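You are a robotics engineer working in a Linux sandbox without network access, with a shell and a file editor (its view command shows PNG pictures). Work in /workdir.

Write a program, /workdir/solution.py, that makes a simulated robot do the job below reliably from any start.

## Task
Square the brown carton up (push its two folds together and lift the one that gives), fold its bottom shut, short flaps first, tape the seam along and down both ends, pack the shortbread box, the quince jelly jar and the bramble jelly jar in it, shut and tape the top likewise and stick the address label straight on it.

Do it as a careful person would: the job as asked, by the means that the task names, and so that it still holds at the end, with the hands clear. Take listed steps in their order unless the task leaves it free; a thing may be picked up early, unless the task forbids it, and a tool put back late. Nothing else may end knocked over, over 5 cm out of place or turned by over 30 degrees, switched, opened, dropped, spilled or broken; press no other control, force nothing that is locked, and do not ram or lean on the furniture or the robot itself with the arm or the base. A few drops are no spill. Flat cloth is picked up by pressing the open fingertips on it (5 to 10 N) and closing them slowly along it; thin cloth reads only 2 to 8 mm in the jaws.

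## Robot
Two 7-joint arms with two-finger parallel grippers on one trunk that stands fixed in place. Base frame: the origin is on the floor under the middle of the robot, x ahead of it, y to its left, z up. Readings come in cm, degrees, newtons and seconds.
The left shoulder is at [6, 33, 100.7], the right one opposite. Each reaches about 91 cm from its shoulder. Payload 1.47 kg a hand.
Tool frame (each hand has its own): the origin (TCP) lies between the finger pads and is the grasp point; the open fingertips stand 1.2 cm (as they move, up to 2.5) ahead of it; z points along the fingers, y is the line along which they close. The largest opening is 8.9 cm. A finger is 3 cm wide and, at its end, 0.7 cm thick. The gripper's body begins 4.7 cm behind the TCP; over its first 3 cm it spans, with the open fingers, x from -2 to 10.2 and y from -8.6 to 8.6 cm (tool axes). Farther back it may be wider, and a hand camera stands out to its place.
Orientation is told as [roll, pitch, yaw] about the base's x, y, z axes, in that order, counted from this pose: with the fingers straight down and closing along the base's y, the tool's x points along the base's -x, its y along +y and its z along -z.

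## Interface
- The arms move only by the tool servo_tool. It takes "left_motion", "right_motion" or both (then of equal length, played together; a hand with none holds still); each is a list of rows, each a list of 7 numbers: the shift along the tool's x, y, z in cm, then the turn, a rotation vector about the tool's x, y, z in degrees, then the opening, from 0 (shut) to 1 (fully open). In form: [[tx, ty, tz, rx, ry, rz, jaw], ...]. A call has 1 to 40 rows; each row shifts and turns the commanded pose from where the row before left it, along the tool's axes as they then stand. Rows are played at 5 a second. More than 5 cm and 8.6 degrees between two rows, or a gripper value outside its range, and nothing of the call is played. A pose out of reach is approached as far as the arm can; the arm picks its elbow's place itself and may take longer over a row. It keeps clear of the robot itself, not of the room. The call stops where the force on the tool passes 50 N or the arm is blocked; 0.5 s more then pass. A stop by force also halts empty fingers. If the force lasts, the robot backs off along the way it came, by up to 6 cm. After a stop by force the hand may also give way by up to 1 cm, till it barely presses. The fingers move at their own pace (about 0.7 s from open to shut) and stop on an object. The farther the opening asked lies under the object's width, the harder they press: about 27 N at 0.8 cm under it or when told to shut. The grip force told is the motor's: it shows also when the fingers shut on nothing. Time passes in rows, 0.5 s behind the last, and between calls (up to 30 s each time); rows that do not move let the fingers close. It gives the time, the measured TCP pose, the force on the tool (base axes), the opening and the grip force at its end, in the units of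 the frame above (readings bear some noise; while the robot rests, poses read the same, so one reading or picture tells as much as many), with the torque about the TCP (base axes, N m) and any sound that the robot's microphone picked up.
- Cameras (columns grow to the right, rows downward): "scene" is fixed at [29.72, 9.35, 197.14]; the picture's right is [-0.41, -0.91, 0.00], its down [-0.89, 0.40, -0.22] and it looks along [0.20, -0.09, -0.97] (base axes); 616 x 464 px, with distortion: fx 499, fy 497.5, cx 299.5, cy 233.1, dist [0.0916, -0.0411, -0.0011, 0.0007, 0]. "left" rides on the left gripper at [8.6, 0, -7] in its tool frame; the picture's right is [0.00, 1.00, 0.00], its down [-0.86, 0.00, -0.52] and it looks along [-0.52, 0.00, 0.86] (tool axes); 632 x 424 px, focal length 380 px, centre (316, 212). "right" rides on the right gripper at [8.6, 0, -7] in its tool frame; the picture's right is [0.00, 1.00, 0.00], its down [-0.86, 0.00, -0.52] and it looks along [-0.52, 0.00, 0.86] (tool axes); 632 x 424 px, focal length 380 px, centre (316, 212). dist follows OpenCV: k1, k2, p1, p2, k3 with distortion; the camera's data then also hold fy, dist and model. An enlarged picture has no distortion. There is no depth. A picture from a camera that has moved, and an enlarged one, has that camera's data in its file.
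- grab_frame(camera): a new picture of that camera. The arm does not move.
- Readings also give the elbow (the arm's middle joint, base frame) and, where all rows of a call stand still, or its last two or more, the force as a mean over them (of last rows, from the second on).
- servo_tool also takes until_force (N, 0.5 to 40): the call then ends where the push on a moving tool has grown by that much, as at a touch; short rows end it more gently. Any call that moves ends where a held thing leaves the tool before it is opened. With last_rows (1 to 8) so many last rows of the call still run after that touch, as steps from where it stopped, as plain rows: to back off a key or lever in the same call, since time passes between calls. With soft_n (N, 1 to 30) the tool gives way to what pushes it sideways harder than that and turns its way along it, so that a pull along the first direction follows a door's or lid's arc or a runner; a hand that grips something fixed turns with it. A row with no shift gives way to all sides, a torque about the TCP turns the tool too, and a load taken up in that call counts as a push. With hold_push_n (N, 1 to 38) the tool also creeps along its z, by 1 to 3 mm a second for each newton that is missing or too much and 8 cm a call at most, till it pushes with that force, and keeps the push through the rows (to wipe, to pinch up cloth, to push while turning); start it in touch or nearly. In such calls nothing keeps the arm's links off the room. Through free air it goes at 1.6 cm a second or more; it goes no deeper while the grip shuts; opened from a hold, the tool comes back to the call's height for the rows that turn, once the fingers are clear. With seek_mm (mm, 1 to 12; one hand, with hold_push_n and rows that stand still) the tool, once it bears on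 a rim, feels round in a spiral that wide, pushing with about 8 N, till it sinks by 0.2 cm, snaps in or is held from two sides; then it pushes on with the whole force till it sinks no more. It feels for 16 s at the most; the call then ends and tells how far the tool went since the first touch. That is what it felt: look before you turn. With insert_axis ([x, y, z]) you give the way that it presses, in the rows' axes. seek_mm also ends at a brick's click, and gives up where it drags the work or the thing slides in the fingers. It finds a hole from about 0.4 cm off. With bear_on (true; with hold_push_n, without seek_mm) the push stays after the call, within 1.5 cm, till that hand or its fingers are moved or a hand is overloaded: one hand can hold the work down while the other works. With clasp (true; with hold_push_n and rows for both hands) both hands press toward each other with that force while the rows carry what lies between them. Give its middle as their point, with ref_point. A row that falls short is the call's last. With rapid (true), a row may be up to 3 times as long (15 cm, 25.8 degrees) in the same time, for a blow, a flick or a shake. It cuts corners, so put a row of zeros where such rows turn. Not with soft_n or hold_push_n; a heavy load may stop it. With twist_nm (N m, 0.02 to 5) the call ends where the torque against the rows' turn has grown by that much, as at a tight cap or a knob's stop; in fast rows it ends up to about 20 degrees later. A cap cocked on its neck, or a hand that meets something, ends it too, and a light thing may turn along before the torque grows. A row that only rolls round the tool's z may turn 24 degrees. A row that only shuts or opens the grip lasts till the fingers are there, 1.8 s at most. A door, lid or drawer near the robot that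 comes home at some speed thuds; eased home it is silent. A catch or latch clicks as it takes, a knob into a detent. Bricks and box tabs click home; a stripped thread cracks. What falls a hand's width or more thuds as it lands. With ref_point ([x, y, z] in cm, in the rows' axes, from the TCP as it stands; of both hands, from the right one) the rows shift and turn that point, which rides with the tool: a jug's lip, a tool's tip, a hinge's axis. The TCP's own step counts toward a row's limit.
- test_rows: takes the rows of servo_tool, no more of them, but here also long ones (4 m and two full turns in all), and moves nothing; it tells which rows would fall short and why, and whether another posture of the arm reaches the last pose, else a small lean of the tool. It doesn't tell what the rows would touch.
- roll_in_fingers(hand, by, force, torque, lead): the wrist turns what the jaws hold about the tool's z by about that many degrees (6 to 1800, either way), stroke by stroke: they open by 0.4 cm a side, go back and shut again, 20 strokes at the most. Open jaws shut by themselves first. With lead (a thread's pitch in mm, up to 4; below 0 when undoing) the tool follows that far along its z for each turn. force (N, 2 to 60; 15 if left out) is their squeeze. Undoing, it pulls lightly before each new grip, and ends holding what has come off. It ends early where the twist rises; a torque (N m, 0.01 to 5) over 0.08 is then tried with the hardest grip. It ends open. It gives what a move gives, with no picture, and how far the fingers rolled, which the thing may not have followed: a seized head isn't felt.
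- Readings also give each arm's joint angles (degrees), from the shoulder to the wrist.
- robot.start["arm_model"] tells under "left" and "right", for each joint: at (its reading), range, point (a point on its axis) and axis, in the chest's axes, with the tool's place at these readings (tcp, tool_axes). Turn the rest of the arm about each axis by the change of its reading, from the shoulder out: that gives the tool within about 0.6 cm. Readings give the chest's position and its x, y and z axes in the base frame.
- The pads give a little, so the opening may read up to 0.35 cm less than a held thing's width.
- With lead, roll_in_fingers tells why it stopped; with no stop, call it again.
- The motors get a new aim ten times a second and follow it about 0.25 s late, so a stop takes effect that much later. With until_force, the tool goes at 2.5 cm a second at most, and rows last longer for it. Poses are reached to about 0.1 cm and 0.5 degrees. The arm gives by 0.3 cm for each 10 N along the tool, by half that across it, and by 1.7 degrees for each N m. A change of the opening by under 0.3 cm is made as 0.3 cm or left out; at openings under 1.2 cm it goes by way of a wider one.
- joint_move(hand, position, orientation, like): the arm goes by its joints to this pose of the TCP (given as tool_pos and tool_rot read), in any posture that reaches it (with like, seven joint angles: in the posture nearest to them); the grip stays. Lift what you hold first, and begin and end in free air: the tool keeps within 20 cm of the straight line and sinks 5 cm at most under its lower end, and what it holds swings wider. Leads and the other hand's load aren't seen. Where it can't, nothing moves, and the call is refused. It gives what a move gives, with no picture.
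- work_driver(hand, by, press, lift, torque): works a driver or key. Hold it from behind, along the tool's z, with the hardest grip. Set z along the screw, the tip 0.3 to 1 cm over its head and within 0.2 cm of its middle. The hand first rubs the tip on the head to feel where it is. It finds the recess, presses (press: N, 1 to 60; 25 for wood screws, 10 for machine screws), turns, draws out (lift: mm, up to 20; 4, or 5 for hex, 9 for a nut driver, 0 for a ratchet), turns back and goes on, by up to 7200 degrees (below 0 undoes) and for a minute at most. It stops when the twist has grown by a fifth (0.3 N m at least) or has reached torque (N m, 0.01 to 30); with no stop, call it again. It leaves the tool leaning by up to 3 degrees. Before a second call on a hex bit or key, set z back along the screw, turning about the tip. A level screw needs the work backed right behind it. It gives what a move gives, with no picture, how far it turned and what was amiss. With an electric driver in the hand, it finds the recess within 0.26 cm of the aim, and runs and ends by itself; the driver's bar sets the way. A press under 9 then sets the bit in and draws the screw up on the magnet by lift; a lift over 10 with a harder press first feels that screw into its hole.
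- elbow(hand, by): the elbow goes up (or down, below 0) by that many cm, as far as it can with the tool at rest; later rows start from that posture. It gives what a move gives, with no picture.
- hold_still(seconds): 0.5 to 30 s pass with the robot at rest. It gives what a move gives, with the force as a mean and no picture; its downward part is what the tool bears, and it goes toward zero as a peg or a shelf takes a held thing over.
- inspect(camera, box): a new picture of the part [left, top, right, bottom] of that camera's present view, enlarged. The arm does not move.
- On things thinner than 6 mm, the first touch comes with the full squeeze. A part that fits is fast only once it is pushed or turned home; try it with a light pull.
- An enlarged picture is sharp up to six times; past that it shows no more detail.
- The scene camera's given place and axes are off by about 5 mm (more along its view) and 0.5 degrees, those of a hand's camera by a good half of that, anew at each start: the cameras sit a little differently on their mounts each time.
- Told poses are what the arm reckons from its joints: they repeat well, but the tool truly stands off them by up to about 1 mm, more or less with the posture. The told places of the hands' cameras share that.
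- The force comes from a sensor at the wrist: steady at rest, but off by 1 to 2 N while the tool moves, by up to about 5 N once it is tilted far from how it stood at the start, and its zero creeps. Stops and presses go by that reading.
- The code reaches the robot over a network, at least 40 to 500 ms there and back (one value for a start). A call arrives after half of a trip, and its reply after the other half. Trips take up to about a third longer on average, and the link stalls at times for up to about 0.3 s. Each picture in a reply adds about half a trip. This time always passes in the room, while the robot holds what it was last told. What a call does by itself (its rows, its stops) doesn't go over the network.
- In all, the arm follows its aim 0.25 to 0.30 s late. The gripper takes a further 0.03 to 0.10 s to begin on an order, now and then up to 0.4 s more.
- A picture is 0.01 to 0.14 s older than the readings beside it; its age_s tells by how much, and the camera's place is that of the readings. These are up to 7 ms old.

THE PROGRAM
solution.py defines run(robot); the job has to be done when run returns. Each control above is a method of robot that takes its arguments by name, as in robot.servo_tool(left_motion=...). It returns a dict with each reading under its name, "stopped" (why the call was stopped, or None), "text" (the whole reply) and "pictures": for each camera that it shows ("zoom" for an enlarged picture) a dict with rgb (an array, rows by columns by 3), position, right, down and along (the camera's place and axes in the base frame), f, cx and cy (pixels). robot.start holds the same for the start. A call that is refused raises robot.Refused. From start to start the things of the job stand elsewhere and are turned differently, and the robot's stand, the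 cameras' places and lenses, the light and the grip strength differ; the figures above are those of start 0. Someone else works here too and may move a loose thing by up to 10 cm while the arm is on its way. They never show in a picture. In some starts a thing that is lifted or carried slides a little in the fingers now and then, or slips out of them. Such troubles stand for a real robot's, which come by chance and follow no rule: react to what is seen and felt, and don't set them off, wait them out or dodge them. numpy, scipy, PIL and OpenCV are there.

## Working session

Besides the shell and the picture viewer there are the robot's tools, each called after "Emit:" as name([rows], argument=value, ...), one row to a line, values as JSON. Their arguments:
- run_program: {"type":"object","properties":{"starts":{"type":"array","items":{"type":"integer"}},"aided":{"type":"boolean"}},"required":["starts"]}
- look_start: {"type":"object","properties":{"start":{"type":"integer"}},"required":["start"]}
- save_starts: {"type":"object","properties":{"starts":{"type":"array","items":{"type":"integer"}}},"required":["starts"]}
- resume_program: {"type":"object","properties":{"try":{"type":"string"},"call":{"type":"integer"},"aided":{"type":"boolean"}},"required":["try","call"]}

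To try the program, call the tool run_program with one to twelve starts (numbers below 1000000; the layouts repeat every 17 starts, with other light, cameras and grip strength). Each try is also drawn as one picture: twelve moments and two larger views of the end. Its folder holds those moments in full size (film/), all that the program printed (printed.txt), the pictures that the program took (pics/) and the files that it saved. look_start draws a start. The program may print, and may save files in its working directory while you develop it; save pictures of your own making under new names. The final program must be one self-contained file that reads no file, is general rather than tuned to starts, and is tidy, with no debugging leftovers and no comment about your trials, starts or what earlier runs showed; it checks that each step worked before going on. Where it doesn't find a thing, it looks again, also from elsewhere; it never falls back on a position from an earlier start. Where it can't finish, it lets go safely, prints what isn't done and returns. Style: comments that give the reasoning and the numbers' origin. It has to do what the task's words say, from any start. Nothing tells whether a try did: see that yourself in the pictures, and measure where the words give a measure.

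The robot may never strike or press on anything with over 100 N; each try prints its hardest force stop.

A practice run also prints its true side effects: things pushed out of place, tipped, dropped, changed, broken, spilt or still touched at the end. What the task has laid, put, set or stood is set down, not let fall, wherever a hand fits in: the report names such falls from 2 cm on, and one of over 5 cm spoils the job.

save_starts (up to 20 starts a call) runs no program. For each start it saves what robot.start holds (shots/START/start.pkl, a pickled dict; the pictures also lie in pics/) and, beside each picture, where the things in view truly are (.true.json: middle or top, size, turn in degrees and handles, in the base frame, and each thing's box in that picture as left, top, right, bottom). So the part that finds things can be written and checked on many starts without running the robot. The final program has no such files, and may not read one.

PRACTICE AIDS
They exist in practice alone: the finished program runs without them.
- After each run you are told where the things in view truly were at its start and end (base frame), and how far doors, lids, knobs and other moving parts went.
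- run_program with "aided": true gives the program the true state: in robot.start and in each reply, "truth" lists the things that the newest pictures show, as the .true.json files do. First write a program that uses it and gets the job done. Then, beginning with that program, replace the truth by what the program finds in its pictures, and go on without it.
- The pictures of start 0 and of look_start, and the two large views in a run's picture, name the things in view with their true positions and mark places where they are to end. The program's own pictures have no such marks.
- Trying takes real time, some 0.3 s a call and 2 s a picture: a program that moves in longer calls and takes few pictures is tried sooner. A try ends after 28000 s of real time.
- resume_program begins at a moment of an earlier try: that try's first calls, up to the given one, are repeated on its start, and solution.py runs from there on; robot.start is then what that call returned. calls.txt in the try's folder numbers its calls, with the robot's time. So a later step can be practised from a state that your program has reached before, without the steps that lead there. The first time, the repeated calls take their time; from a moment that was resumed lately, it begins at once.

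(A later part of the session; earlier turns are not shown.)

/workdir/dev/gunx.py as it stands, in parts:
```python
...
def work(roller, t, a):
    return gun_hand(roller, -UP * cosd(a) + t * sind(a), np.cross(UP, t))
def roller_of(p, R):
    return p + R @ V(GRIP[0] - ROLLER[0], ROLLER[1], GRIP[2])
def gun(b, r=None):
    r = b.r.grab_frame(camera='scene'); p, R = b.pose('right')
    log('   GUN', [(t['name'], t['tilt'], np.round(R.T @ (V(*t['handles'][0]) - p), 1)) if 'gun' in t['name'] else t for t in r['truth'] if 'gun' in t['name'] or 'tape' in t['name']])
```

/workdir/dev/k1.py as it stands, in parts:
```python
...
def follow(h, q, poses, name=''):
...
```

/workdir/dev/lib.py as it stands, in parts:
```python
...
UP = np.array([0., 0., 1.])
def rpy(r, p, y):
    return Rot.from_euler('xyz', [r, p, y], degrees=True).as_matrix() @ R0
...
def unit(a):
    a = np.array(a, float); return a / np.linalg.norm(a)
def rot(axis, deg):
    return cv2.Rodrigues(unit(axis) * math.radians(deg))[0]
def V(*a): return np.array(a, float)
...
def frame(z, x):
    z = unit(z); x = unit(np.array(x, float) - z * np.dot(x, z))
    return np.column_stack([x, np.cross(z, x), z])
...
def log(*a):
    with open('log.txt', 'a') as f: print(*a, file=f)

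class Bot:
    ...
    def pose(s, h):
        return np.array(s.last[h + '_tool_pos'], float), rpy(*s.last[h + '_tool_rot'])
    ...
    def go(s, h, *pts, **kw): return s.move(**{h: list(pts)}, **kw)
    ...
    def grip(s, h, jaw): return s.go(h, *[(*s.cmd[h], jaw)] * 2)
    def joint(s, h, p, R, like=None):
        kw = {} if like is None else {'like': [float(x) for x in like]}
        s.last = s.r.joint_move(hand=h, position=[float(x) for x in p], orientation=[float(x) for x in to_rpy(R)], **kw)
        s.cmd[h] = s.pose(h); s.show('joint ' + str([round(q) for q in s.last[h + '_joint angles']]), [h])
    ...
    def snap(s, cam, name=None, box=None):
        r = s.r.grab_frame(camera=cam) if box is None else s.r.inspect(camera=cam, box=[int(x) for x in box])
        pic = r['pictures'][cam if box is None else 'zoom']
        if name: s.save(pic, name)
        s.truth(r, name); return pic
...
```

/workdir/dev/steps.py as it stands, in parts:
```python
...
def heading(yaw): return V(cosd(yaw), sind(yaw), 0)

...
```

```bash
cd /workdir; cat dev/steps.py; cat dev/gunx.py; cat dev/e19.py; cat dev/mk; cat dev/pr
```

```text
TABLE = 74.0
X, Y = V(1, 0, 0), V(0, 1, 0)
SHOULDER = {'left': V(6, 33, 100.7), 'right': V(6, -33, 100.7)}
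def heading(yaw): return V(cosd(yaw), sind(yaw), 0)

def ready(b):
    b.joint('right', V(45, -25, 100), rpy(0, 0, 180), [0, 0, 0, 105, 0, 75, 0])
    b.joint('left', V(45, 30, 100), rpy(0, 0, 180), [0, 0, 0, 105, 0, 75, 0])

def drag_flat(b, c, yaw, goal):
    """c: middle of the front wall; yaw: heading of the right fold from it"""
    m0, m1 = c + heading(yaw) * 6, goal - Y * 6
    h = min(SHOULDER, key=lambda k: np.linalg.norm(SHOULDER[k] - m0))
    turn = -90 - yaw
    R = rot(UP, -turn / 2) @ rpy(0, 15, 180)
    home = b.cmd[h]
    b.go(h, *[(tcp(m0 + UP * z, R, 1), R, 1) for z in (12, 2.6)])
    b.shift(h, (0, 0, -2), until_force=5, step=.5)
    p = b.cmd[h][0] - UP * .35; pts = [(p, R)]
    for k in (.25, .5, .75, 1):
        Q = rot(UP, turn * k); pts.append((m0 + (m1 - m0) * k + Q @ (p - m0), Q @ R))
    b.go(h, *pts, step=2, turn=5)
    b.go(h, (pts[-1][0] + UP * 8, pts[-1][1]), home)

def square(b, c, yaw):
    e = heading(yaw); far = np.cross(UP, e)
    def brace(a, tilt=6, z=0):
        """left hand; a: where the inner corner of its fingertips stands along the carton"""
        R = frame(-UP * cosd(tilt) + e * sind(tilt), -e)
        return tcp(c + e * a + UP * (z + 3 * sind(tilt) - .05) + R[:, 0] * 1.5, R, .5), R, .5
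    def lifter(a, z, tilt, gap):
        R = frame(-UP * cosd(tilt) - e * sind(tilt), far); j = gap / 8.88
        return tcp(c + e * a + UP * z - (e * cosd(tilt) - UP * sind(tilt)) * gap / 2, R, j), R, j
    G = 6; Z = .72
    b.move(left=[brace(-11.5, z=z) for z in (12, 2, 0.05)], right=[lifter(23.5, z, 13, G) for z in (12, 2, Z)])
    F = 26; give = .103
    b.move(left=[brace(-10.5 + F * give)], right=[lifter(22.5 - F * give, Z, 13, G)], step=.6)
    b.move(left=[brace(-10.5 + F * give)] * 2, right=[lifter(10.5 + 12 * cosd(t) - F * give, Z + 12 * sind(t), 13, G) for t in (8, 16)], step=.5)
    b.snap('scene', 'sq16')
    S = 10
    def notch(th, slide, push, press, tilt, gap=3.5):
        """the outer fingertip on the short wall, the inner one on the top; push and press: the arm's give"""
        a = gap * sind(tilt) / sind(th) * min(1, (th - 16) / 45)
        return lifter(slide + 10.5 + (12 - a) * cosd(th) + .35 * sind(th) - push, .7 + (12 - a) * sind(th) - press, tilt, gap)
    L, Rr = [], []
    for th, F, s, tilt, gap in [(25, 17, 0, 14, 6), (35, 12, 1, 18, 5.5), (45, 10, 3, 22, 5), (55, 9, 5, 26, 4.5), (65, 8, 7, 28, 4), (75, 7, 9, 30, 3.5), (85, 6, S, 30, 3.5), (92, 6, S, 30, 3.5)]:
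        tl = max(6, th - 64)
        L.append(brace(s - 10.5 + F * give + 3 * sind(tl) / math.tan(math.radians(th)) * (th > 60) - .3 * sind(th), tl))
        Rr.append(notch(th, s, F * give, 0, tilt, gap))
    b.move(left=L[:5], right=Rr[:5], step=1.2); b.snap('scene', 'sq65')
    b.move(left=L[5:], right=Rr[5:], step=1.2); b.snap('scene', 'sq92')
    b.move(right=[notch(92, S, .6, 1.3, 30)], step=.6); b.snap('scene', 'sq92b')
    b.move(left=[brace(S - 11.8, 28), brace(S - 14, 28, 3), brace(S - 17, 10, 20)], step=2); b.snap('scene', 'sq92c')
    b.move(left=[(V(45, 30, 100), rpy(0, 0, 180))])
    for th in (107, 122, 137):
        b.move(right=[notch(t, S, .5, np.interp(t, (92, 115, 148), (1.3, .7, .4)), min(30, 90 - t / 2)) for t in (th - 10, th - 5, th)], step=1); b.snap('scene', f'sq{th}')
    b.move(right=[notch(t, S, 0, 0, min(30, 90 - t / 2)) for t in (128, 117, 105, 92)] + [notch(88, S, -2, -4, 30)], step=1.5)
    b.move(right=[(V(45, -25, 100), rpy(0, 0, 180))]); b.snap('scene', 'sqend')

def quarter_turn(b, c, yaw, goal, ahead, below, behind=1.5, above=1.5, squeeze=.9, toe=45, p0=65, jaw=.4):
    """clasp the short walls and turn the near face up. c: the table point under the walls' middle;
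    ahead, below: how far the carton reaches from there, away from the robot and down"""
    def hands(m, yaw, pitch, gap):
        e = heading(yaw); far = np.cross(UP, e); out = []
        for o in (-e, e):
            d = -UP * cosd(pitch) + far * sind(pitch); R = frame(d * cosd(toe) - o * sind(toe), o)
            out.append((tcp(m + o * (10.85 + gap) + R[:, 0] * 1.5, R, jaw), R, jaw))
        return out
    def play(states, **kw):
        H = [hands(*s) for s in states]; return b.move(left=[h[0] for h in H], right=[h[1] for h in H], **kw)
    far = np.cross(UP, heading(yaw)); m = c + UP * (below + above) - far * behind; A = ahead + behind; B = below + above
    play([(m + UP * 14 - far * 3, yaw, 30, 4), (m + UP * 6, yaw, p0, 2), (m, yaw, p0, 1.5)])
    play([(m, yaw, p0, -squeeze)], step=.8); b.snap('scene', 'qt0')
    path = []
    for k in np.linspace(0, 1, 7):
        a = 90 * k; path.append((V(*(m + (goal - m) * k)[:2], TABLE + B * cosd(a) + A * sind(a) + 1.2), yaw + (-90 - yaw) * k, p0 - a, -squeeze))
    end = V(*goal[:2], TABLE + A - .1)
    play(path + [(end, -90, p0 - 90, -squeeze)], step=1.5); b.snap('scene', 'qt1')
    play([(end, -90, p0 - 90, 1)], step=.7)
    play([(end, -90, p0 - 90, 3), (end + UP * 14, -90, 0, 5)]); b.snap('scene', 'qt2')

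def shut_flaps(b, where, OUT=66):
    """where(): middle of the carton's mouth at the height of the short flaps' creases, and its yaw"""
    def look():
        nonlocal c, e, far
        c, yaw = where(); e = heading(yaw); far = np.cross(UP, e)
    c = e = far = None; look()
    def P(o, y, x, z): return c + o * y + far * x + UP * z
    def both(f, args, **kw): return b.move(left=[f(-e, *a) for a in args], right=[f(e, *a) for a in args], **kw)
    def poke(o, y, z):
        R = frame(-UP * cosd(40) - o * sind(40), o); return tcp(P(o, y, 0, z) - R[:, 0] * 1.5, R, 0), R, 0
    both(poke, [(15, 10), (14.5, 3)])
    both(poke, [(13.1, 3), (11, 3.3), (9.3, 3.4), (7.7, 3.0), (6.8, 2.1), (6.5, .6), (6.7, -1.3)], step=1); b.snap('scene', 'pre')
    both(poke, [(6.7, 4), (15, 5)], step=1.5); look()
    def span(o, A, B, press=0):
        """hand whose inner fingertip edges have their lower corners at A (near) and B (far)"""
        y = unit(B - A); gap = min(np.linalg.norm(B - A), 8.88); j = gap / 8.88
        d = np.cross(y, o); d *= -np.sign(d[2])
        R = frame(d * cosd(OUT) - o * sind(OUT), d)
        return tcp((A + B) / 2 - R[:, 0] * 1.5 - UP * press, R, j), R, j
    def short(o, y, z, press=0, phi=8):
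        A = P(o, y, -1.1, z); return span(o, A, A + (far * cosd(phi) + UP * sind(phi)) * 8.88, press)
    Z = -.4; PR = 1.5; YP = 8.5
    both(short, [(15, 2.6), (YP, 2.6)]); b.snap('scene')
    both(short, [(YP, Z, PR, 12)], step=.8); b.snap('scene', 'pin')
    def long(a, r):
        return 6 - r * sind(a) + .35 * cosd(a), .4 + r * cosd(a) + .35 * sind(a)
    def far_flap(o, a, r, z=Z, press=PR):
        return span(o, P(o, YP, -1.1, z), P(o, YP, *long(a, r)), press)
    for grp in ([(-15, 2.3), (0, 2.5), (15, 3.0), (30, 3.4)], [(45, 3.6), (60, 3.5)], [(75, 3.4), (88, 3.4)], [(90, 3.4, 1.6, 1)]):
        both(far_flap, grp, step=.5, turn=3); b.snap('scene', f'ff{grp[-1][0]}')
    def near_flap(o, a, r, press, y=8):
        x, z = long(a, r); return span(o, P(o, y, -x, z), P(o, y, 1.5, .85), press)
    for h, o in (('left', -e), ('right', e)):
        p, R = b.cmd[h]
        b.go(h, (p + UP * 2.5, R), (p + UP * 2.5 + o * 6, R), near_flap(o, -25, 2.4, -1, 14), near_flap(o, -25, 2.4, -1))
        b.go(h, near_flap(o, -22, 2.4, 2), step=.5); b.snap('scene', 'nf1')
    for grp in ([(0, 3.2), (15, 3.9), (30, 4.3)], [(45, 4.3), (60, 4.0)], [(75, 3.6), (90, 3.3)]):
        both(near_flap, [(a, r, 2) for a, r in grp], step=.5, turn=3); b.snap('scene', f'nf{grp[-1][0]}')
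    p, R = b.cmd['right']; b.move(right=[(p + UP * 3, R), (p + UP * 3.5 + e * 6, R), (p + UP * 12 + e * 10, R), (V(45, -25, 105), rpy(0, 0, 180), 1)]); b.snap('scene', 'held')

def on_flap(hinge, o, a, r, R, jaw=0, extra=0):
    """hand pose whose fingertips lie on the outside of a flap folded in by a degrees, r from its hinge"""
    n = o * cosd(a) + UP * sind(a); d = UP * cosd(a) - o * sind(a)
    off = .35 + 1.5 * abs(R[:, 0] @ n) + (.6 + jaw * 4.44) * abs(R[:, 1] @ n) + extra
    return tcp(hinge + d * r + n * off, R, jaw), R, jaw
ROLLER = V(23.3, -3.17, 0); GRIP = V(2.8, 0, 0.2); BETA = 0
def gun_hand(roller, u, w):
    G = np.column_stack([u, np.cross(w, u), w])
    return roller + G @ (GRIP - ROLLER), frame(-w * cosd(BETA) + u * sind(BETA), -u)
def work(roller, t, a):
    return gun_hand(roller, -UP * cosd(a) + t * sind(a), np.cross(UP, t))
def roller_of(p, R):
    return p + R @ V(GRIP[0] - ROLLER[0], ROLLER[1], GRIP[2])
def gun(b, r=None):
    r = b.r.grab_frame(camera='scene'); p, R = b.pose('right')
    log('   GUN', [(t['name'], t['tilt'], np.round(R.T @ (V(*t['handles'][0]) - p), 1)) if 'gun' in t['name'] else t for t in r['truth'] if 'gun' in t['name'] or 'tape' in t['name']])
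def run(robot):
    b = Bot(robot); b.joints = True; b.holding = True
    u = heading(5); h = V(62.7, -26.3, 76.9); p = h + u * 2.8 + UP * .2; R = frame(-UP, -u)
    b.joint('right', p + UP * 18, R, [10, 20, 0, 80, 0, 80, -165])
    b.go('right', (p + UP * 6, R, .6), (p, R, .6)); b.grip('right', 0)
    b.go('right', (p + UP * 4, R), (V(58, -32, 104), R), step=2)
    b.go('right', (V(58, -32, 104), rot(UP, 85) @ R), turn=5)
    c = V(61.35, 2.9, 89.55); t = heading(91)
    b.go('right', work(c - t * 16 + UP * 2, t, 45), turn=5)
    b.go('right', work(c - t * 13.5 - UP * 4.5, t, 45), step=2)
    b.snap('scene', 'g0'); gun(b)
#!/bin/bash
cd /workdir/dev; cat lib.py "$@" > ../solution.py; python3 -m py_compile ../solution.py
#!/bin/bash
# pr [from] [to]: log of the newest run
d=$(ls -d /workdir/runs/* | tail -1); sed -n "${1:-1},${2:-200}p" $d/log.txt | cut -c1-230
```

```bash
cd /workdir; ls runs | tail -5; ls runs/034_start17 runs/035_start17; cat dev/kin.py; cat dev/k1.py; dev/pr
```

```text
031_start17
032_start17
033_start17
034_start17
035_start17
runs/034_start17:
calls.txt
ff30.json
ff30.png
ff60.json
ff60.png
ff88.json
ff88.png
ff90.json
ff90.png
film
film.png
held.json
held.png
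log.txt
nf1.json
nf1.png
nf30.json
nf30.png
nf60.json
nf60.png
nf90.json
nf90.png
pics
pin.json
pin.png
pre.json
pre.png
printed.txt
solution.py

runs/035_start17:
calls.txt
film
film.png
g0.json
g0.png
log.txt
pics
printed.txt
solution.py
class Arm:
    """forward and inverse kinematics from robot.start['arm_model']"""
    def __init__(s, m, chest):
        s.q0 = np.radians(m['at']); s.lim = np.radians(m['range'])
        s.pt = np.array(m['point']) + chest; s.ax = np.array(m['axis']); s.ax /= np.linalg.norm(s.ax, axis=1)[:, None]
        s.tcp = np.array(m['tcp']) + chest; s.R = Rot.from_matrix(np.array(m['tool_axes']).T).as_matrix()
    def fk(s, q):
        R = np.eye(3); t = np.zeros(3); P = []; A = []
        for i in range(7):
            P.append(R @ s.pt[i] + t); A.append(R @ s.ax[i])
            Ri = cv2.Rodrigues(s.ax[i] * (q[i] - s.q0[i]))[0]
            t = R @ (s.pt[i] - Ri @ s.pt[i]) + t; R = R @ Ri
        return R @ s.tcp + t, R @ s.R, np.array(P), np.array(A)
    def ik(s, p, R, q, n=60, rest=None):
        q = np.array(q, float)
        for it in range(n):
            pp, RR, P, A = s.fk(q)
            e = np.r_[(p - pp) / 30, cv2.Rodrigues(R @ RR.T)[0].ravel()]
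            if np.linalg.norm(e) < 1e-3: return q, True
            J = np.vstack([np.cross(A, pp - P).T / 30, A.T])
            dq = J.T @ np.linalg.solve(J @ J.T + 1e-3 * np.eye(6), e)
            m = np.abs(dq).max()
            q = np.clip(q + dq * min(1, 0.3 / m), s.lim[:, 0] + .05, s.lim[:, 1] - .05)
        return q, False
import pickle, warnings
warnings.simplefilter('ignore')
exec(open('lib.py').read()); exec(open('kin.py').read())
st = pickle.load(open('../shots/0/start.pkl', 'rb'))
A = {h: Arm(st['arm_model'][h], V(*st['chest position'])) for h in ('left', 'right')}
np.set_printoptions(precision=1, suppress=True, linewidth=160)
def follow(h, q, poses, name=''):
    q = np.radians(q); p0, R0_ = A[h].fk(q)[:2]
    for p, R in poses:
        rv = Rot.from_matrix(R0_.T @ R).as_rotvec(); n = max(1, int(np.linalg.norm(rv) / .15), int(np.linalg.norm(p - p0) / 4)); ok = True
        for i in range(1, n + 1):
            q, k = A[h].ik(p0 + (p - p0) * i / n, R0_ @ cv2.Rodrigues(rv * i / n)[0], q); ok &= k
        print(name, 'ok ' if ok else 'BAD', p, np.degrees(q), 'elbow', A[h].fk(q)[2][3], 'wrist', A[h].fk(q)[2][5]); p0, R0_ = p, R
    return np.degrees(q)
[128] joint [-2, 26, 11, 85, -5, 70, -175] R 65.5,-26.1,95.2 F -0,0,0 w8.9 r 0,0,5 j -2,26,11,85,-5,70,-175
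[130]  R 65.5,-26.1,77.1 F -0,0,-0 w5.3 r -0,-0,5 j -3,40,12,95,-11,46,-172
[132]  R 65.5,-26.1,77.0 F -0,0,0 w2.2 r 0,-0,5 j -3,40,12,96,-10,46,-172
[135]  R 58.0,-32.0,103.9 F -0,-0,-4 w2.2 r -0,0,5 j -48,14,56,94,-12,78,-175
[138]  R 58.1,-32.0,103.9 F -0,1,-4 w2.2 r -1,0,42 j -43,88,133,88,-90,133,-175 right hand out of reach, approached as far as the arm can: row 8 (row 8: joint 7 at its end (1 is at the shoul
[139]  R 58.0,-32.0,104.0 F -0,0,-4 w2.2 r -0,0,41 j -42,89,135,88,-91,135,-175 right hand out of reach, approached as far as the arm can: row 1 (row 1: joint 7 at its end (1 is at the shoul
[140]  R 58.0,-31.9,103.9 F 0,0,-4 w2.2 r -0,0,42 j -42,90,134,88,-91,135,-175 right hand out of reach, approached as far as the arm can: row 1 (row 1: joint 7 at its end (1 is at the shoul
   T g0 55.2 3.1 84.6 -89.0 90 bbf=90 fbf=90 lbf=90 lw=87 rbf=90
   GUN [('red tape gun', 1, array([ 2.9, -0.1,  0.1]))]
```

View /workdir/start0/pics/000_scene.png

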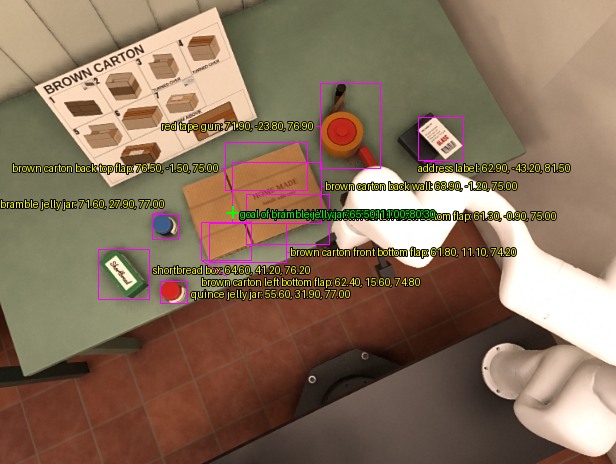

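```bash
cd /workdir/dev; cat > k3.py <<'E'
exec(open('k1.py').read()); exec(open('steps.py').read()); exec(open('gunx.py').read())
u = heading(5); h = V(62.7, -26.3, 76.9); p = h + u * 2.8 + UP * .2; R = frame(-UP, -u)
c = V(61.35, 2.9, 89.55)
for hd in (91, 115):
  t = heading(hd); n = unit(V(1,0,-1))
  for sg, q in ((1,[-2,26,11,85,-5,70,-172]),):
    P = [(p+UP*18, R), (V(60,-30,108), rot(n, 45*sg)@R), (V(58,-30,108), rot(n, 90*sg)@R), (V(58,-30,110), rot(n, 135*sg)@R), work(c - t*20+UP*2, t, 0), work(c - t * 13.5 - UP * 4.5, t, 45), work(c - t * 11 +UP*1.2, t, 30), work(c + t * 11 +UP*1.2, t, 0), work(c + t * 12 -UP*4.5, t, -45)]
    print((rot(n,90*sg)@R)[:,0]*-1)
    follow('right', q, P)
E
python3 k3.py
```

```text
[ 0.6 -0.7 -0.4]
 BAD [ 65.5 -26.1  95.1] [  -9.4   27.2   20.7   84.8   -9.9   69.7 -172.1] elbow [ 23.9 -34.1 124.5] wrist [ 58.1 -27.7 119.8]
 ok  [ 60. -30. 108.] [ -28.7    7.    20.8   96.5   29.8   74.3 -168. ] elbow [ 14.3 -35.4 129.2] wrist [ 49.1 -40.3 129. ]
 ok  [ 58. -30. 108.] [ -33.5   -7.8   17.   123.7   70.6   63.  -165.9] elbow [  7.7 -32.3 130.4] wrist [ 40.3 -42.4 122.2]
 ok  [ 58. -30. 110.] [ -29.1  -19.7   18.8  141.4  116.7   48.6 -161.7] elbow [  2.3 -29.  129.9] wrist [ 34.4 -36.7 118.1]
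 BAD [ 61.6 -20.3 112. ] [ -68.9  -57.6   75.8  129.3  172.1   22.6 -117.8] elbow [  2.1  -8.7 117.5] wrist [ 36.8 -14.  115.6]
 BAD [ 61.7 -27.3  97.3] [ -77.7 -113.1   96.3  141.1  172.1   41.1  -20.8] elbow [ 5.4 -5.8 88.6] wrist [ 36.7 -20.7  94.4]
 ok  [ 61.6 -21.1 106.9] [ -78.  -111.6   80.6  137.2  158.6   38.7  -23.5] elbow [ 5.4 -5.  90.7] wrist [ 36.8 -15.4 102.4]
 ok  [ 61.   10.7 111.2] [-75.6 -98.5  78.4 100.1  75.4  13.7  20.6] elbow [ 3.8 -3.5 97.4] wrist [ 36.4   7.6 104.1]
 ok  [ 60.7  27.1 101.8] [ -90.3 -106.5   66.2   64.    46.1   33.5   21.2] elbow [11.  -4.3 94.4] wrist [36.2 19.8 98.7]
[ 0.6 -0.7 -0.4]
 BAD [ 65.5 -26.1  95.1] [  -9.4   27.2   20.7   84.8   -9.9   69.7 -172.1] elbow [ 23.9 -34.1 124.5] wrist [ 58.1 -27.7 119.8]
 ok  [ 60. -30. 108.] [ -28.7    7.    20.8   96.5   29.8   74.3 -168. ] elbow [ 14.3 -35.4 129.2] wrist [ 49.1 -40.3 129. ]
 ok  [ 58. -30. 108.] [ -33.5   -7.8   17.   123.7   70.6   63.  -165.9] elbow [  7.7 -32.3 130.4] wrist [ 40.3 -42.4 122.2]
 ok  [ 58. -30. 110.] [ -29.1  -19.7   18.8  141.4  116.7   48.6 -161.7] elbow [  2.3 -29.  129.9] wrist [ 34.4 -36.7 118.1]
 ok  [ 71.  -18.2 112. ] [ -20.6    7.2   31.7  113.3  152.3   31.4 -159.7] elbow [ 14.6 -33.2 129.2] wrist [ 47.5 -26.2 119.2]
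 ok  [ 73.9 -24.6  97.3] [ -28.7   27.2   31.7  114.9  146.3   47.4 -125.9] elbow [ 22.6 -38.9 124.7] wrist [ 51.1 -33.9 104.8]
 ok  [ 71.3 -18.9 106.9] [ -24.3   12.2   34.2  116.5  154.    37.6 -136. ] elbow [ 16.8 -34.6 128.4] wrist [ 48.2 -27.7 114.3]
 BAD [ 57.9   9.9 111.2] [ 114.7   65.5  -92.1  105.6  172.    16.  -106.8] elbow [ -0.3  -6.7 113. ] wrist [ 32.4   6.1 113.4]
 ok  [ 50.9  24.8 101.8] [ 110.7   89.5  -87.9   78.8  163.3   -7.3 -119.1] elbow [  0.5  -3.7 100.8] wrist [25.5 21.  99.7]
```

```bash
cd /workdir/dev; cat > k3.py <<'E'
exec(open('k1.py').read()); exec(open('steps.py').read()); exec(open('gunx.py').read())
for c, hd in ((V(61.35, 2.9, 89.55), 91), (V(68, -5, 89.55), 91), (V(66, -5, 89.55), 110), (V(68, -15, 89.55), 100)):
    t = heading(hd); print(c, hd)
    P = [(V(58,-32,108), rpy(0,45,180)), (V(62,-28,110), rpy(0,90,180)), work(c - t*20+UP*2, t, 0), work(c - t * 13.5 - UP * 4.5, t, 45), work(c - t * 11 +UP*1.2, t, 30), work(c + t * 11 +UP*1.2, t, 0), work(c + t * 12 -UP*4.5, t, -45)]
    follow('right', [0,0,0,105,0,75,0], P)
E
python3 k3.py
```

```text
[61.4  2.9 89.5] 91
 ok  [ 58. -32. 108.] [ -0.2 -18.8   1.3 138.2  -1.5  15.7   2.5] elbow [  1.5 -32.8 130.1] wrist [ 35.2 -32.3 120.1]
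 ok  [ 62. -28. 110.] [-34.4  10.8  47.8 144.3  14.3 -64.1 -14.5] elbow [ 15.6 -34.8 128.8] wrist [ 37.3 -26.1 102.6]
 ok  [ 61.6 -20.3 112. ] [-24.2  11.4  52.5 138.8  29.8 -63.6 -24.3] elbow [ 15.8 -32.8 128.8] wrist [ 36.8 -17.6 105.1]
 ok  [ 61.7 -27.3  97.3] [-32.8  44.2  48.2 140.9   4.2 -86.5  13.3] elbow [ 27.4 -42.1 119.2] wrist [ 36.9 -23.8  90.8]
 ok  [ 61.6 -21.1 106.9] [-28.   25.3  56.8 139.6  24.2 -75.    0.4] elbow [ 21.4 -36.2 125.9] wrist [ 36.8 -17.8 100.3]
 ok  [ 61.   10.7 111.2] [ 35.   53.3  42.8  71.4  49.6 -78.6 -68. ] elbow [ 25.1 -15.3 115.1] wrist [ 36.2  17.3 108.4]
 BAD [ 60.7  27.1 101.8] [  64.2   85.4   -7.    12.6   93.1  -59.6 -125.3] elbow [19.5 -6.6 97.8] wrist [ 34.7  24.9 100.7]
[68.  -5.  89.5] 91
 ok  [ 58. -32. 108.] [ -0.2 -18.8   1.3 138.2  -1.5  15.7   2.5] elbow [  1.5 -32.8 130.1] wrist [ 35.2 -32.3 120.1]
 ok  [ 62. -28. 110.] [-34.4  10.8  47.8 144.3  14.3 -64.1 -14.5] elbow [ 15.6 -34.8 128.8] wrist [ 37.3 -26.1 102.6]
 ok  [ 68.2 -28.2 112. ] [-32.7  18.2  46.3 131.   13.  -57.  -20.4] elbow [ 18.7 -36.6 127.4] wrist [ 43.5 -25.9 104.9]
 ok  [ 68.3 -35.2  97.3] [-44.   49.1  47.8 129.9  -7.9 -72.7  13. ] elbow [ 26.3 -47.2 117.2] wrist [ 43.6 -31.6  90.9]
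 ok  [ 68.2 -29.  106.9] [-38.   30.7  52.8 131.4   9.6 -65.4   1.7] elbow [ 22.5 -40.6 124.2] wrist [ 43.5 -25.8 100.2]
 ok  [ 67.7   2.8 111.2] [ 21.4  47.7  42.2  82.6  46.  -71.4 -61.2] elbow [ 27.3 -20.8 117.5] wrist [ 42.9   9.1 107.6]
 BAD [ 67.4  19.2 101.8] [  61.6   72.6  -15.1   41.4   88.5  -51.5 -106.1] elbow [ 21.3  -7.7 104.6] wrist [41.4 20.3 98.4]
[66.  -5.  89.5] 110
 ok  [ 58. -32. 108.] [ -0.2 -18.8   1.3 138.2  -1.5  15.7   2.5] elbow [  1.5 -32.8 130.1] wrist [ 35.2 -32.3 120.1]
 ok  [ 62. -28. 110.] [-34.4  10.8  47.8 144.3  14.3 -64.1 -14.5] elbow [ 15.6 -34.8 128.8] wrist [ 37.3 -26.1 102.6]
 ok  [ 73.7 -26.8 112. ] [-42.7  31.5  46.9 116.6 -27.2 -44.6  -3.6] elbow [ 22.1 -42.6 123.8] wrist [ 50.4 -34.8 104.5]
 ok  [ 76.2 -33.5  97.3] [-51.6  63.9  53.4 109.3 -39.7 -45.3  21.3] elbow [ 26.5 -52.1 110.8] wrist [ 51.9 -39.   90.3]
 ok  [ 74.  -27.6 106.9] [-47.2  43.1  54.1 117.9 -25.3 -46.9  12.2] elbow [ 24.3 -46.5 120. ] wrist [ 50.  -33.9  99.7]
 ok  [ 63.1   2.3 111.2] [  5.1  30.8  45.5 115.   28.2 -61.  -38.2] elbow [ 23.8 -27.6 124. ] wrist [ 38.3  -1.7 105.3]
 ok  [ 57.5  17.7 101.8] [ 40.1  52.2  28.7  89.6  38.  -69.8 -87.8] elbow [ 24.3 -14.3 115. ] wrist [32.6 14.1 96.2]
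[ 68.  -15.   89.5] 100
 ok  [ 58. -32. 108.] [ -0.2 -18.8   1.3 138.2  -1.5  15.7   2.5] elbow [  1.5 -32.8 130.1] wrist [ 35.2 -32.3 120.1]
 ok  [ 62. -28. 110.] [-34.4  10.8  47.8 144.3  14.3 -64.1 -14.5] elbow [ 15.6 -34.8 128.8] wrist [ 37.3 -26.1 102.6]
 ok  [ 71.8 -37.9 112. ] [-50.1  26.2  42.3 121.1 -27.3 -48.    0.7] elbow [ 19.3 -43.3 125.3] wrist [ 47.5 -42.2 104.4]
 ok  [ 73.1 -44.8  97.3] [-58.9  57.5  47.2 113.7 -39.1 -51.3  26.7] elbow [ 23.1 -53.8 113.4] wrist [ 48.3 -46.7  90.1]
 ok  [ 72.  -38.7 106.9] [-54.9  37.3  49.2 122.2 -25.6 -51.   17.7] elbow [ 21.1 -47.5 121.9] wrist [ 47.4 -41.3  99.5]
 ok  [ 66.4  -7.3 111.2] [ -2.8  28.4  44.7 117.9  30.2 -62.7 -37. ] elbow [ 23.4 -30.1 124.7] wrist [ 41.3  -7.1 105.2]
 ok  [ 63.6   8.9 101.8] [ 31.8  51.3  28.8  91.4  39.6 -71.9 -87.7] elbow [ 26.6 -17.3 115.4] wrist [38.4  9.6 96.2]
```

```bash
cd /workdir/dev; cat > e20.py <<'E'
def run(robot):
    b = Bot(robot); b.joints = True; b.holding = True
    u = heading(5); h = V(62.7, -26.3, 76.9); p = h + u * 2.8 + UP * .2; R = frame(-UP, -u)
    b.joint('right', p + UP * 18, R, [10, 20, 0, 80, 0, 80, -165])
    b.go('right', (p + UP * 6, R, .6), (p, R, .6)); b.grip('right', 0)
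    b.go('right', (p + UP * 4, R), (V(64, -32, 100), R), step=2)
    b.go('right', (V(62, -32, 104), rpy(0, 0, -90)), (V(60, -32, 108), rpy(0, 0, 180) ), turn=6)
    b.go('right', (V(62, -30, 110), rpy(0, 90, 180)), turn=6)
    c = V(61.35, 2.9, 89.55); t = heading(91)
    b.go('right', work(c - t * 16 + UP * 2, t, 45), turn=5)
    b.go('right', work(c - t * 13.5 - UP * 4.5, t, 45), step=2)
    b.snap('scene', 'g0'); gun(b); b.snap('left', 'l0')
    b.go('right', work(c - t * 10 - UP * 4.5, t, 45), step=.4, until_force=5)
    log(roller_of(*b.pose('right')) - c)
    b.snap('scene', 'g1'); gun(b)
    y = (roller_of(*b.pose('right')) - c) @ t
    b.go('right', work(c + t * y - UP * 0.5, t, 45), step=.5)
    b.snap('scene', 'g2'); gun(b)
    b.go('right', work(c + t * (y + .2) + UP * 0.4, t, 38), work(c - t * 10.3 + UP * 0.7, t, 30), work(c - t * 8 + UP * .7, t, 25), step=.5, turn=3)
    b.snap('scene', 'g3'); gun(b)
    b.go('right', work(c - t * 1 + UP * .7, t, 15), step=.7, turn=3)
    b.snap('scene', 'g4'); gun(b)
E
./mk steps.py gunx.py e20.py
```

```text
(no output)
```

Emit:
resume_program(try="034_start17", call=75, aided=true)

```text
start 17: the program ran to its end; ended at 168 s after 23 calls; force stops 0; side effects: parcel back bottom is still touched; parcel front bottom is still touched; parcel gun is still touched; picture: runs/036_start17/film.png
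truly, at the start (base frame, cm): brown carton middle [69.4, 10.8, 74.2], turned -93.0 degrees; shortbread box middle [64.6, 41.2, 76.2], turned -163.0 degrees; brown carton inside top [65.5, 11.0, 80.3], turned -93.0 degrees; quince jelly jar middle [55.6, 31.9, 77.0], turned -65.0 degrees; bramble jelly jar middle [71.6, 27.9, 77.0], turned -4.0 degrees; address label middle [62.9, -43.2, 81.5], turned -75.0 degrees; brown carton right bottom flap middle [61.4, -5.4, 74.4], turned to -0.0 degrees (shut 90.0, open 0.0); brown carton back bottom flap middle [61.3, -0.9, 75.0], turned to 0.0 degrees (shut 90.0, open 0.0); brown carton left bottom flap middle [62.4, 15.6, 74.8], turned to 0.0 degrees (shut 90.0, open 0.0); brown carton front bottom flap middle [61.8, 11.1, 74.2], turned to 0.0 degrees (shut 90.0, open 0.0); brown carton back wall middle [68.9, -1.2, 75.0], turned to 178.0 degrees (shut 90.0, open 0.0); brown carton left wall middle [69.6, 15.3, 74.8], turned to 2.0 degrees (shut 90.0, open 0.0); red tape gun middle [71.9, -23.8, 76.9], turned 5.0 degrees; brown carton back top flap middle [76.5, -1.5, 75.0], turned to 0.0 degrees (shut 90.0, open 0.0); brown carton left top flap middle [76.9, 15.0, 74.8], turned to 0.0 degrees (shut 90.0, open 0.0)
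truly, at the end (base frame, cm): brown carton middle [55.3, 3.6, 84.6], turned -89.0 degrees; shortbread box middle [64.6, 41.2, 76.2], turned -163.0 degrees; brown carton inside top [61.4, 3.7, 88.6], turned -89.0 degrees; quince jelly jar middle [55.6, 31.9, 77.0], turned -65.0 degrees; bramble jelly jar middle [71.6, 27.9, 77.0], turned -4.0 degrees; address label middle [62.9, -43.2, 81.5], turned -75.0 degrees; brown carton left bottom flap middle [61.2, 11.3, 88.8], turned to 89.4 degrees (shut 90.0, open 0.0); brown carton left wall middle [61.2, 14.4, 84.6], turned to 89.7 degrees (shut 90.0, open 0.0); red tape gun middle [61.6, -10.2, 104.7], turned -91.0 degrees; brown carton front bottom flap middle [58.3, 3.7, 89.4], turned to 87.3 degrees (shut 90.0, open 0.0); brown carton back bottom flap middle [64.6, 3.8, 89.4], turned to 85.5 degrees (shut 90.0, open 0.0); brown carton back wall middle [67.6, 3.9, 84.6], turned to 90.3 degrees (shut 90.0, open 0.0); brown carton front top flap middle [55.3, 3.6, 77.0], turned to 0.5 degrees (shut 90.0, open 0.0); leaflet middle [98.7, 16.6, 87.3], turned -87.0 degrees
truly, parts that move: brown carton right bottom flap turns from 90 (shut) to 0 (open) degrees: -0 at the start, -0 to 90.1 on the way, 89.4 at the end; brown carton back bottom flap turns from 90 (shut) to 0 (open) degrees: 0 at the start, 0 to 90.2 on the way, 85.5 at the end; brown carton left bottom flap turns from 90 (shut) to 0 (open) degrees: 0 at the start, 0 to 90 on the way, 89.4 at the end; brown carton front bottom flap turns from 90 (shut) to 0 (open) degrees: 0 at the start, 0 to 90.4 on the way, 87.3 at the end; brown carton back wall turns from 90 (shut) to 0 (open) degrees: 178 at the start, 90.1 to 178 on the way, 90.3 at the end; brown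 carton left wall turns from 90 (shut) to 0 (open) degrees: 2 at the start, 2 to 89.9 on the way, 89.7 at the end; brown carton back top flap turns from 90 (shut) to 0 (open) degrees: 0 at the start, 0 to 0 on the way, 0 at the end; brown carton left top flap turns from 90 (shut) to 0 (open) degrees: 0 at the start, 0 to 0 on the way, 0 at the end
```

```bash
cd /workdir; dev/pr
```

```text
[128] joint [-2, 27, 11, 84, -5, 70, -175] R 65.5,-26.1,95.1 F -0,0,0 w8.9 r 0,0,5 j -2,27,11,84,-5,70,-175
[130]  R 65.5,-26.1,77.0 F 0,0,0 w5.3 r -0,0,5 j -3,40,12,95,-11,46,-172
[132]  R 65.5,-26.1,77.1 F -0,-0,0 w2.2 r 0,-0,5 j -3,40,12,96,-11,46,-172
[135]  R 63.9,-32.0,100.0 F -0,0,-4 w2.2 r -0,0,5 j -26,25,34,83,-14,77,-175
[142]  R 60.1,-31.9,108.0 F 0,0,-4 w2.2 r 0,0,-180 j -9,13,12,82,-3,85,3
[146]  R 62.1,-30.0,110.1 F -0,1,-4 w2.2 r 23,90,-157 j -23,8,31,145,8,-62,-8
[148]  R 61.8,-29.8,103.8 F 0,0,-4 w2.2 r -90,46,91 j -23,21,32,145,5,-74,32
[150]  R 61.7,-27.4,97.3 F 0,1,-4 w2.2 r -90,45,91 j -17,36,30,141,6,-85,27
   T g0 55.2 3.1 84.6 -89.0 90 bbf=90 fbf=90 lbf=90 lw=87 rbf=90
   GUN [('red tape gun', 90, array([2.8, 0. , 0.2]))]
   T l0 55.2 3.1 84.6 -89.0 90 bbf=90 fbf=90 lbf=90 lw=87 rbf=90
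[153]  R 61.7,-25.8,97.2 F -0,-1,-4 w2.2 r -90,46,91 j -15,36,30,140,9,-85,26 heard: rip stopped in row 7 (right hand): the force on the tool changed by as much as was asked; the commanded pose now l
[  0.16737862 -12.14608247  -4.78768136]
   T g1 55.2 3.1 84.6 -89.0 90 bbf=85 fbf=86 lbf=90 lw=87 rbf=90
   GUN [('red tape gun', 90, array([ 2.9, -0. ,  0.2]))]
[156]  R 61.6,-26.0,101.3 F 0,-2,-4 w2.2 r -90,45,91 j -17,28,33,143,12,-80,28
   T g2 55.2 3.1 84.6 -89.0 90 bbf=85 fbf=86 lbf=90 lw=87 rbf=90
   GUN [('red tape gun', 91, array([2.9, 0.1, 0.2]))]
[163]  R 61.6,-17.6,108.3 F 0,-12,6 w2.4 r -92,66,88 j -3,19,35,136,32,-72,0
   T g3 55.3 3.5 84.6 -89.0 90 bbf=85 fbf=87 lbf=89 lw=90 rbf=89
   GUN [('red tape gun', 91, array([ 2.9, -0.2,  0.2]))]
[167]  R 61.4,-7.3,110.4 F 0,-11,9 w3.5 r -96,78,85 j 13,26,35,120,45,-73,-25
   T g4 55.3 3.6 84.6 -89.0 90 bbf=86 fbf=87 lbf=89 lw=90
   GUN [('red tape gun', 90, array([ 3. , -1.1,  0.3]))]
```

View /workdir/runs/036_start17/film.png

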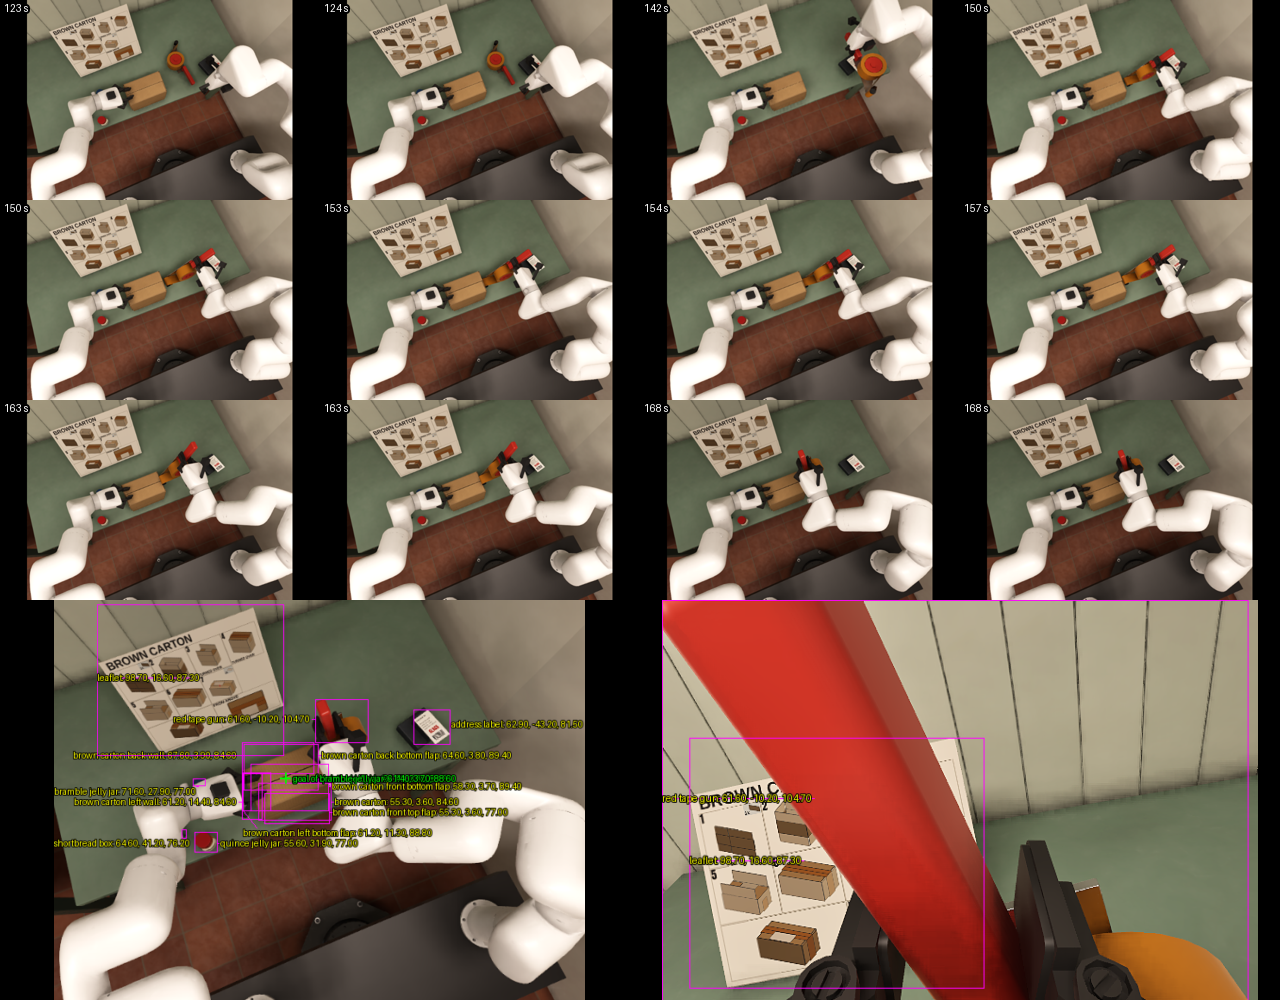

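```bash
cd /workdir; ls runs/036_start17/film; cat runs/036_start17/calls.txt | tail -25 | cut -c1-260
```

```text
00_123s.png
01_124s.png
02_142s.png
03_150s.png
04_150s.png
05_153s.png
06_154s.png
07_157s.png
08_163s.png
09_163s.png
10_168s.png
11_168s.png
74 123.3 s servo_tool
75 123.5 s grab_frame
76 128.1 s joint_move
77 130.2 s servo_tool
78 131.7 s servo_tool
79 134.8 s servo_tool
80 141.9 s servo_tool
81 145.6 s servo_tool
82 148.3 s servo_tool
83 149.8 s servo_tool
84 150.0 s grab_frame
85 150.5 s grab_frame
86 150.8 s grab_frame
87 153.2 s servo_tool
88 153.3 s grab_frame
89 153.8 s grab_frame
90 156.5 s servo_tool
91 156.6 s grab_frame
92 157.1 s grab_frame
93 162.8 s servo_tool
94 162.9 s grab_frame
95 163.4 s grab_frame
96 167.2 s servo_tool
97 167.4 s grab_frame
98 167.9 s grab_frame
```

```bash
cd /workdir/dev; cat > e21.py <<'E'
def run(robot):
    b = Bot(robot); b.verbose = False; b.holding = True
    c = V(61.35, 2.9, 89.55); t = heading(91)
    def rep(tag=''):
        r = b.last; q = roller_of(*b.pose('right')) - c
        log(tag, 'roller', np.round([q @ t, q[2]], 2), 'F', r['right_ft_force'], 'T', r['right_torque'], 'w', r['right_grip_width'], 'LF', r['left_ft_force'], re.findall('heard.*', r['text']))
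    for y in (-13, -12.6, -12.3, -12, -11.7, -11.4):
        b.go('right', work(c + t * y - UP * 4.5, t, 45), step=.4); rep(y)
    b.snap('scene', 'g1'); gun(b)
    for z in (-3.5, -2.5, -1.5, -.5):
        b.go('right', work(c + t * y + UP * z, t, 45), step=.5); rep(z)
    for y, z, a in ((-11.4, .2, 42), (-11.1, .7, 38), (-10.6, 1.0, 35), (-10, 1.1, 35), (-9, 1.1, 35), (-8, 1.0, 35), (-6, 1., 35), (-4, 1., 35)):
        b.go('right', work(c + t * y + UP * z, t, a), step=.5, turn=3); rep((y, z, a))
    b.snap('scene', 'g3'); gun(b)
    b.snap('scene', 'z3', (230, 150, 400, 280))
    b.snap('left', 'l3')
E
./mk steps.py gunx.py e21.py
```

```text
(no output)
```

Emit:
resume_program(try="036_start17", call=86, aided=true)

```text
start 17: the program ran to its end; ended at 176 s after 24 calls; force stops 0; side effects: parcel back bottom is still touched; parcel front bottom is still touched; parcel gun is still touched; picture: runs/037_start17/film.png
truly, at the start (base frame, cm): brown carton middle [69.4, 10.8, 74.2], turned -93.0 degrees; shortbread box middle [64.6, 41.2, 76.2], turned -163.0 degrees; brown carton inside top [65.5, 11.0, 80.3], turned -93.0 degrees; quince jelly jar middle [55.6, 31.9, 77.0], turned -65.0 degrees; bramble jelly jar middle [71.6, 27.9, 77.0], turned -4.0 degrees; address label middle [62.9, -43.2, 81.5], turned -75.0 degrees; brown carton right bottom flap middle [61.4, -5.4, 74.4], turned to -0.0 degrees (shut 90.0, open 0.0); brown carton back bottom flap middle [61.3, -0.9, 75.0], turned to 0.0 degrees (shut 90.0, open 0.0); brown carton left bottom flap middle [62.4, 15.6, 74.8], turned to 0.0 degrees (shut 90.0, open 0.0); brown carton front bottom flap middle [61.8, 11.1, 74.2], turned to 0.0 degrees (shut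 90.0, open 0.0); brown carton back wall middle [68.9, -1.2, 75.0], turned to 178.0 degrees (shut 90.0, open 0.0); brown carton left wall middle [69.6, 15.3, 74.8], turned to 2.0 degrees (shut 90.0, open 0.0); red tape gun middle [71.9, -23.8, 76.9], turned 5.0 degrees; brown carton back top flap middle [76.5, -1.5, 75.0], turned to 0.0 degrees (shut 90.0, open 0.0); brown carton left top flap middle [76.9, 15.0, 74.8], turned to 0.0 degrees (shut 90.0, open 0.0)
truly, at the end (base frame, cm): brown carton middle [55.2, 3.2, 84.6], turned -89.0 degrees; brown carton inside top [61.4, 3.3, 88.6], turned -89.0 degrees; quince jelly jar middle [55.6, 31.9, 77.0], turned -65.0 degrees; bramble jelly jar middle [71.6, 27.9, 77.0], turned -4.0 degrees; address label middle [62.9, -43.2, 81.5], turned -75.0 degrees; brown carton left bottom flap middle [61.1, 10.6, 88.8], turned to 90.0 degrees (shut 90.0, open 0.0); brown carton left wall middle [61.3, 13.7, 84.6], turned to 86.8 degrees (shut 90.0, open 0.0); red tape gun middle [61.7, -13.2, 99.1], turned 89.0 degrees; brown carton front bottom flap middle [58.3, 3.2, 89.2], turned to 90.4 degrees (shut 90.0, open 0.0); brown carton back bottom flap middle [64.5, 2.7, 89.2], turned to 90.4 degrees (shut 90.0, open 0.0); brown carton back wall middle [67.6, 2.8, 84.6], turned to 93.3 degrees (shut 90.0, open 0.0); brown carton left top flap middle [61.3, 13.7, 77.4], turned to -0.0 degrees (shut 90.0, open 0.0); brown carton right bottom flap middle [61.7, -4.6, 88.8], turned to 90.0 degrees (shut 90.0, open 0.0); brown carton front top flap middle [55.2, 3.2, 77.0], turned to -0.1 degrees (shut 90.0, open 0.0); brown carton right wall middle [61.6, -7.7, 84.6], turned to 86.8 degrees (shut 90.0, open 0.0); brown carton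 right top flap middle [61.6, -7.7, 77.4], turned to -0.0 degrees (shut 90.0, open 0.0)
truly, parts that move: brown carton right bottom flap turns from 90 (shut) to 0 (open) degrees: -0 at the start, -0 to 90.1 on the way, 90 at the end; brown carton back bottom flap turns from 90 (shut) to 0 (open) degrees: 0 at the start, 0 to 90.4 on the way, 90.4 at the end; brown carton left bottom flap turns from 90 (shut) to 0 (open) degrees: 0 at the start, 0 to 90 on the way, 90 at the end; brown carton front bottom flap turns from 90 (shut) to 0 (open) degrees: 0 at the start, 0 to 90.4 on the way, 90.4 at the end; brown carton back wall turns from 90 (shut) to 0 (open) degrees: 178 at the start, 93.2 to 178 on the way, 93.3 at the end; brown carton left wall turns from 90 (shut) to 0 (open) degrees: 2 at the start, 2 to 86.8 on the way, 86.8 at the end; brown carton back top flap turns from 90 (shut) to 0 (open) degrees: 0 at the start, 0 to 0 on the way, 0 at the end; brown carton left top flap turns from 90 (shut) to 0 (open) degrees: 0 at the start, 0 to 0 on the way, -0 at the end
```

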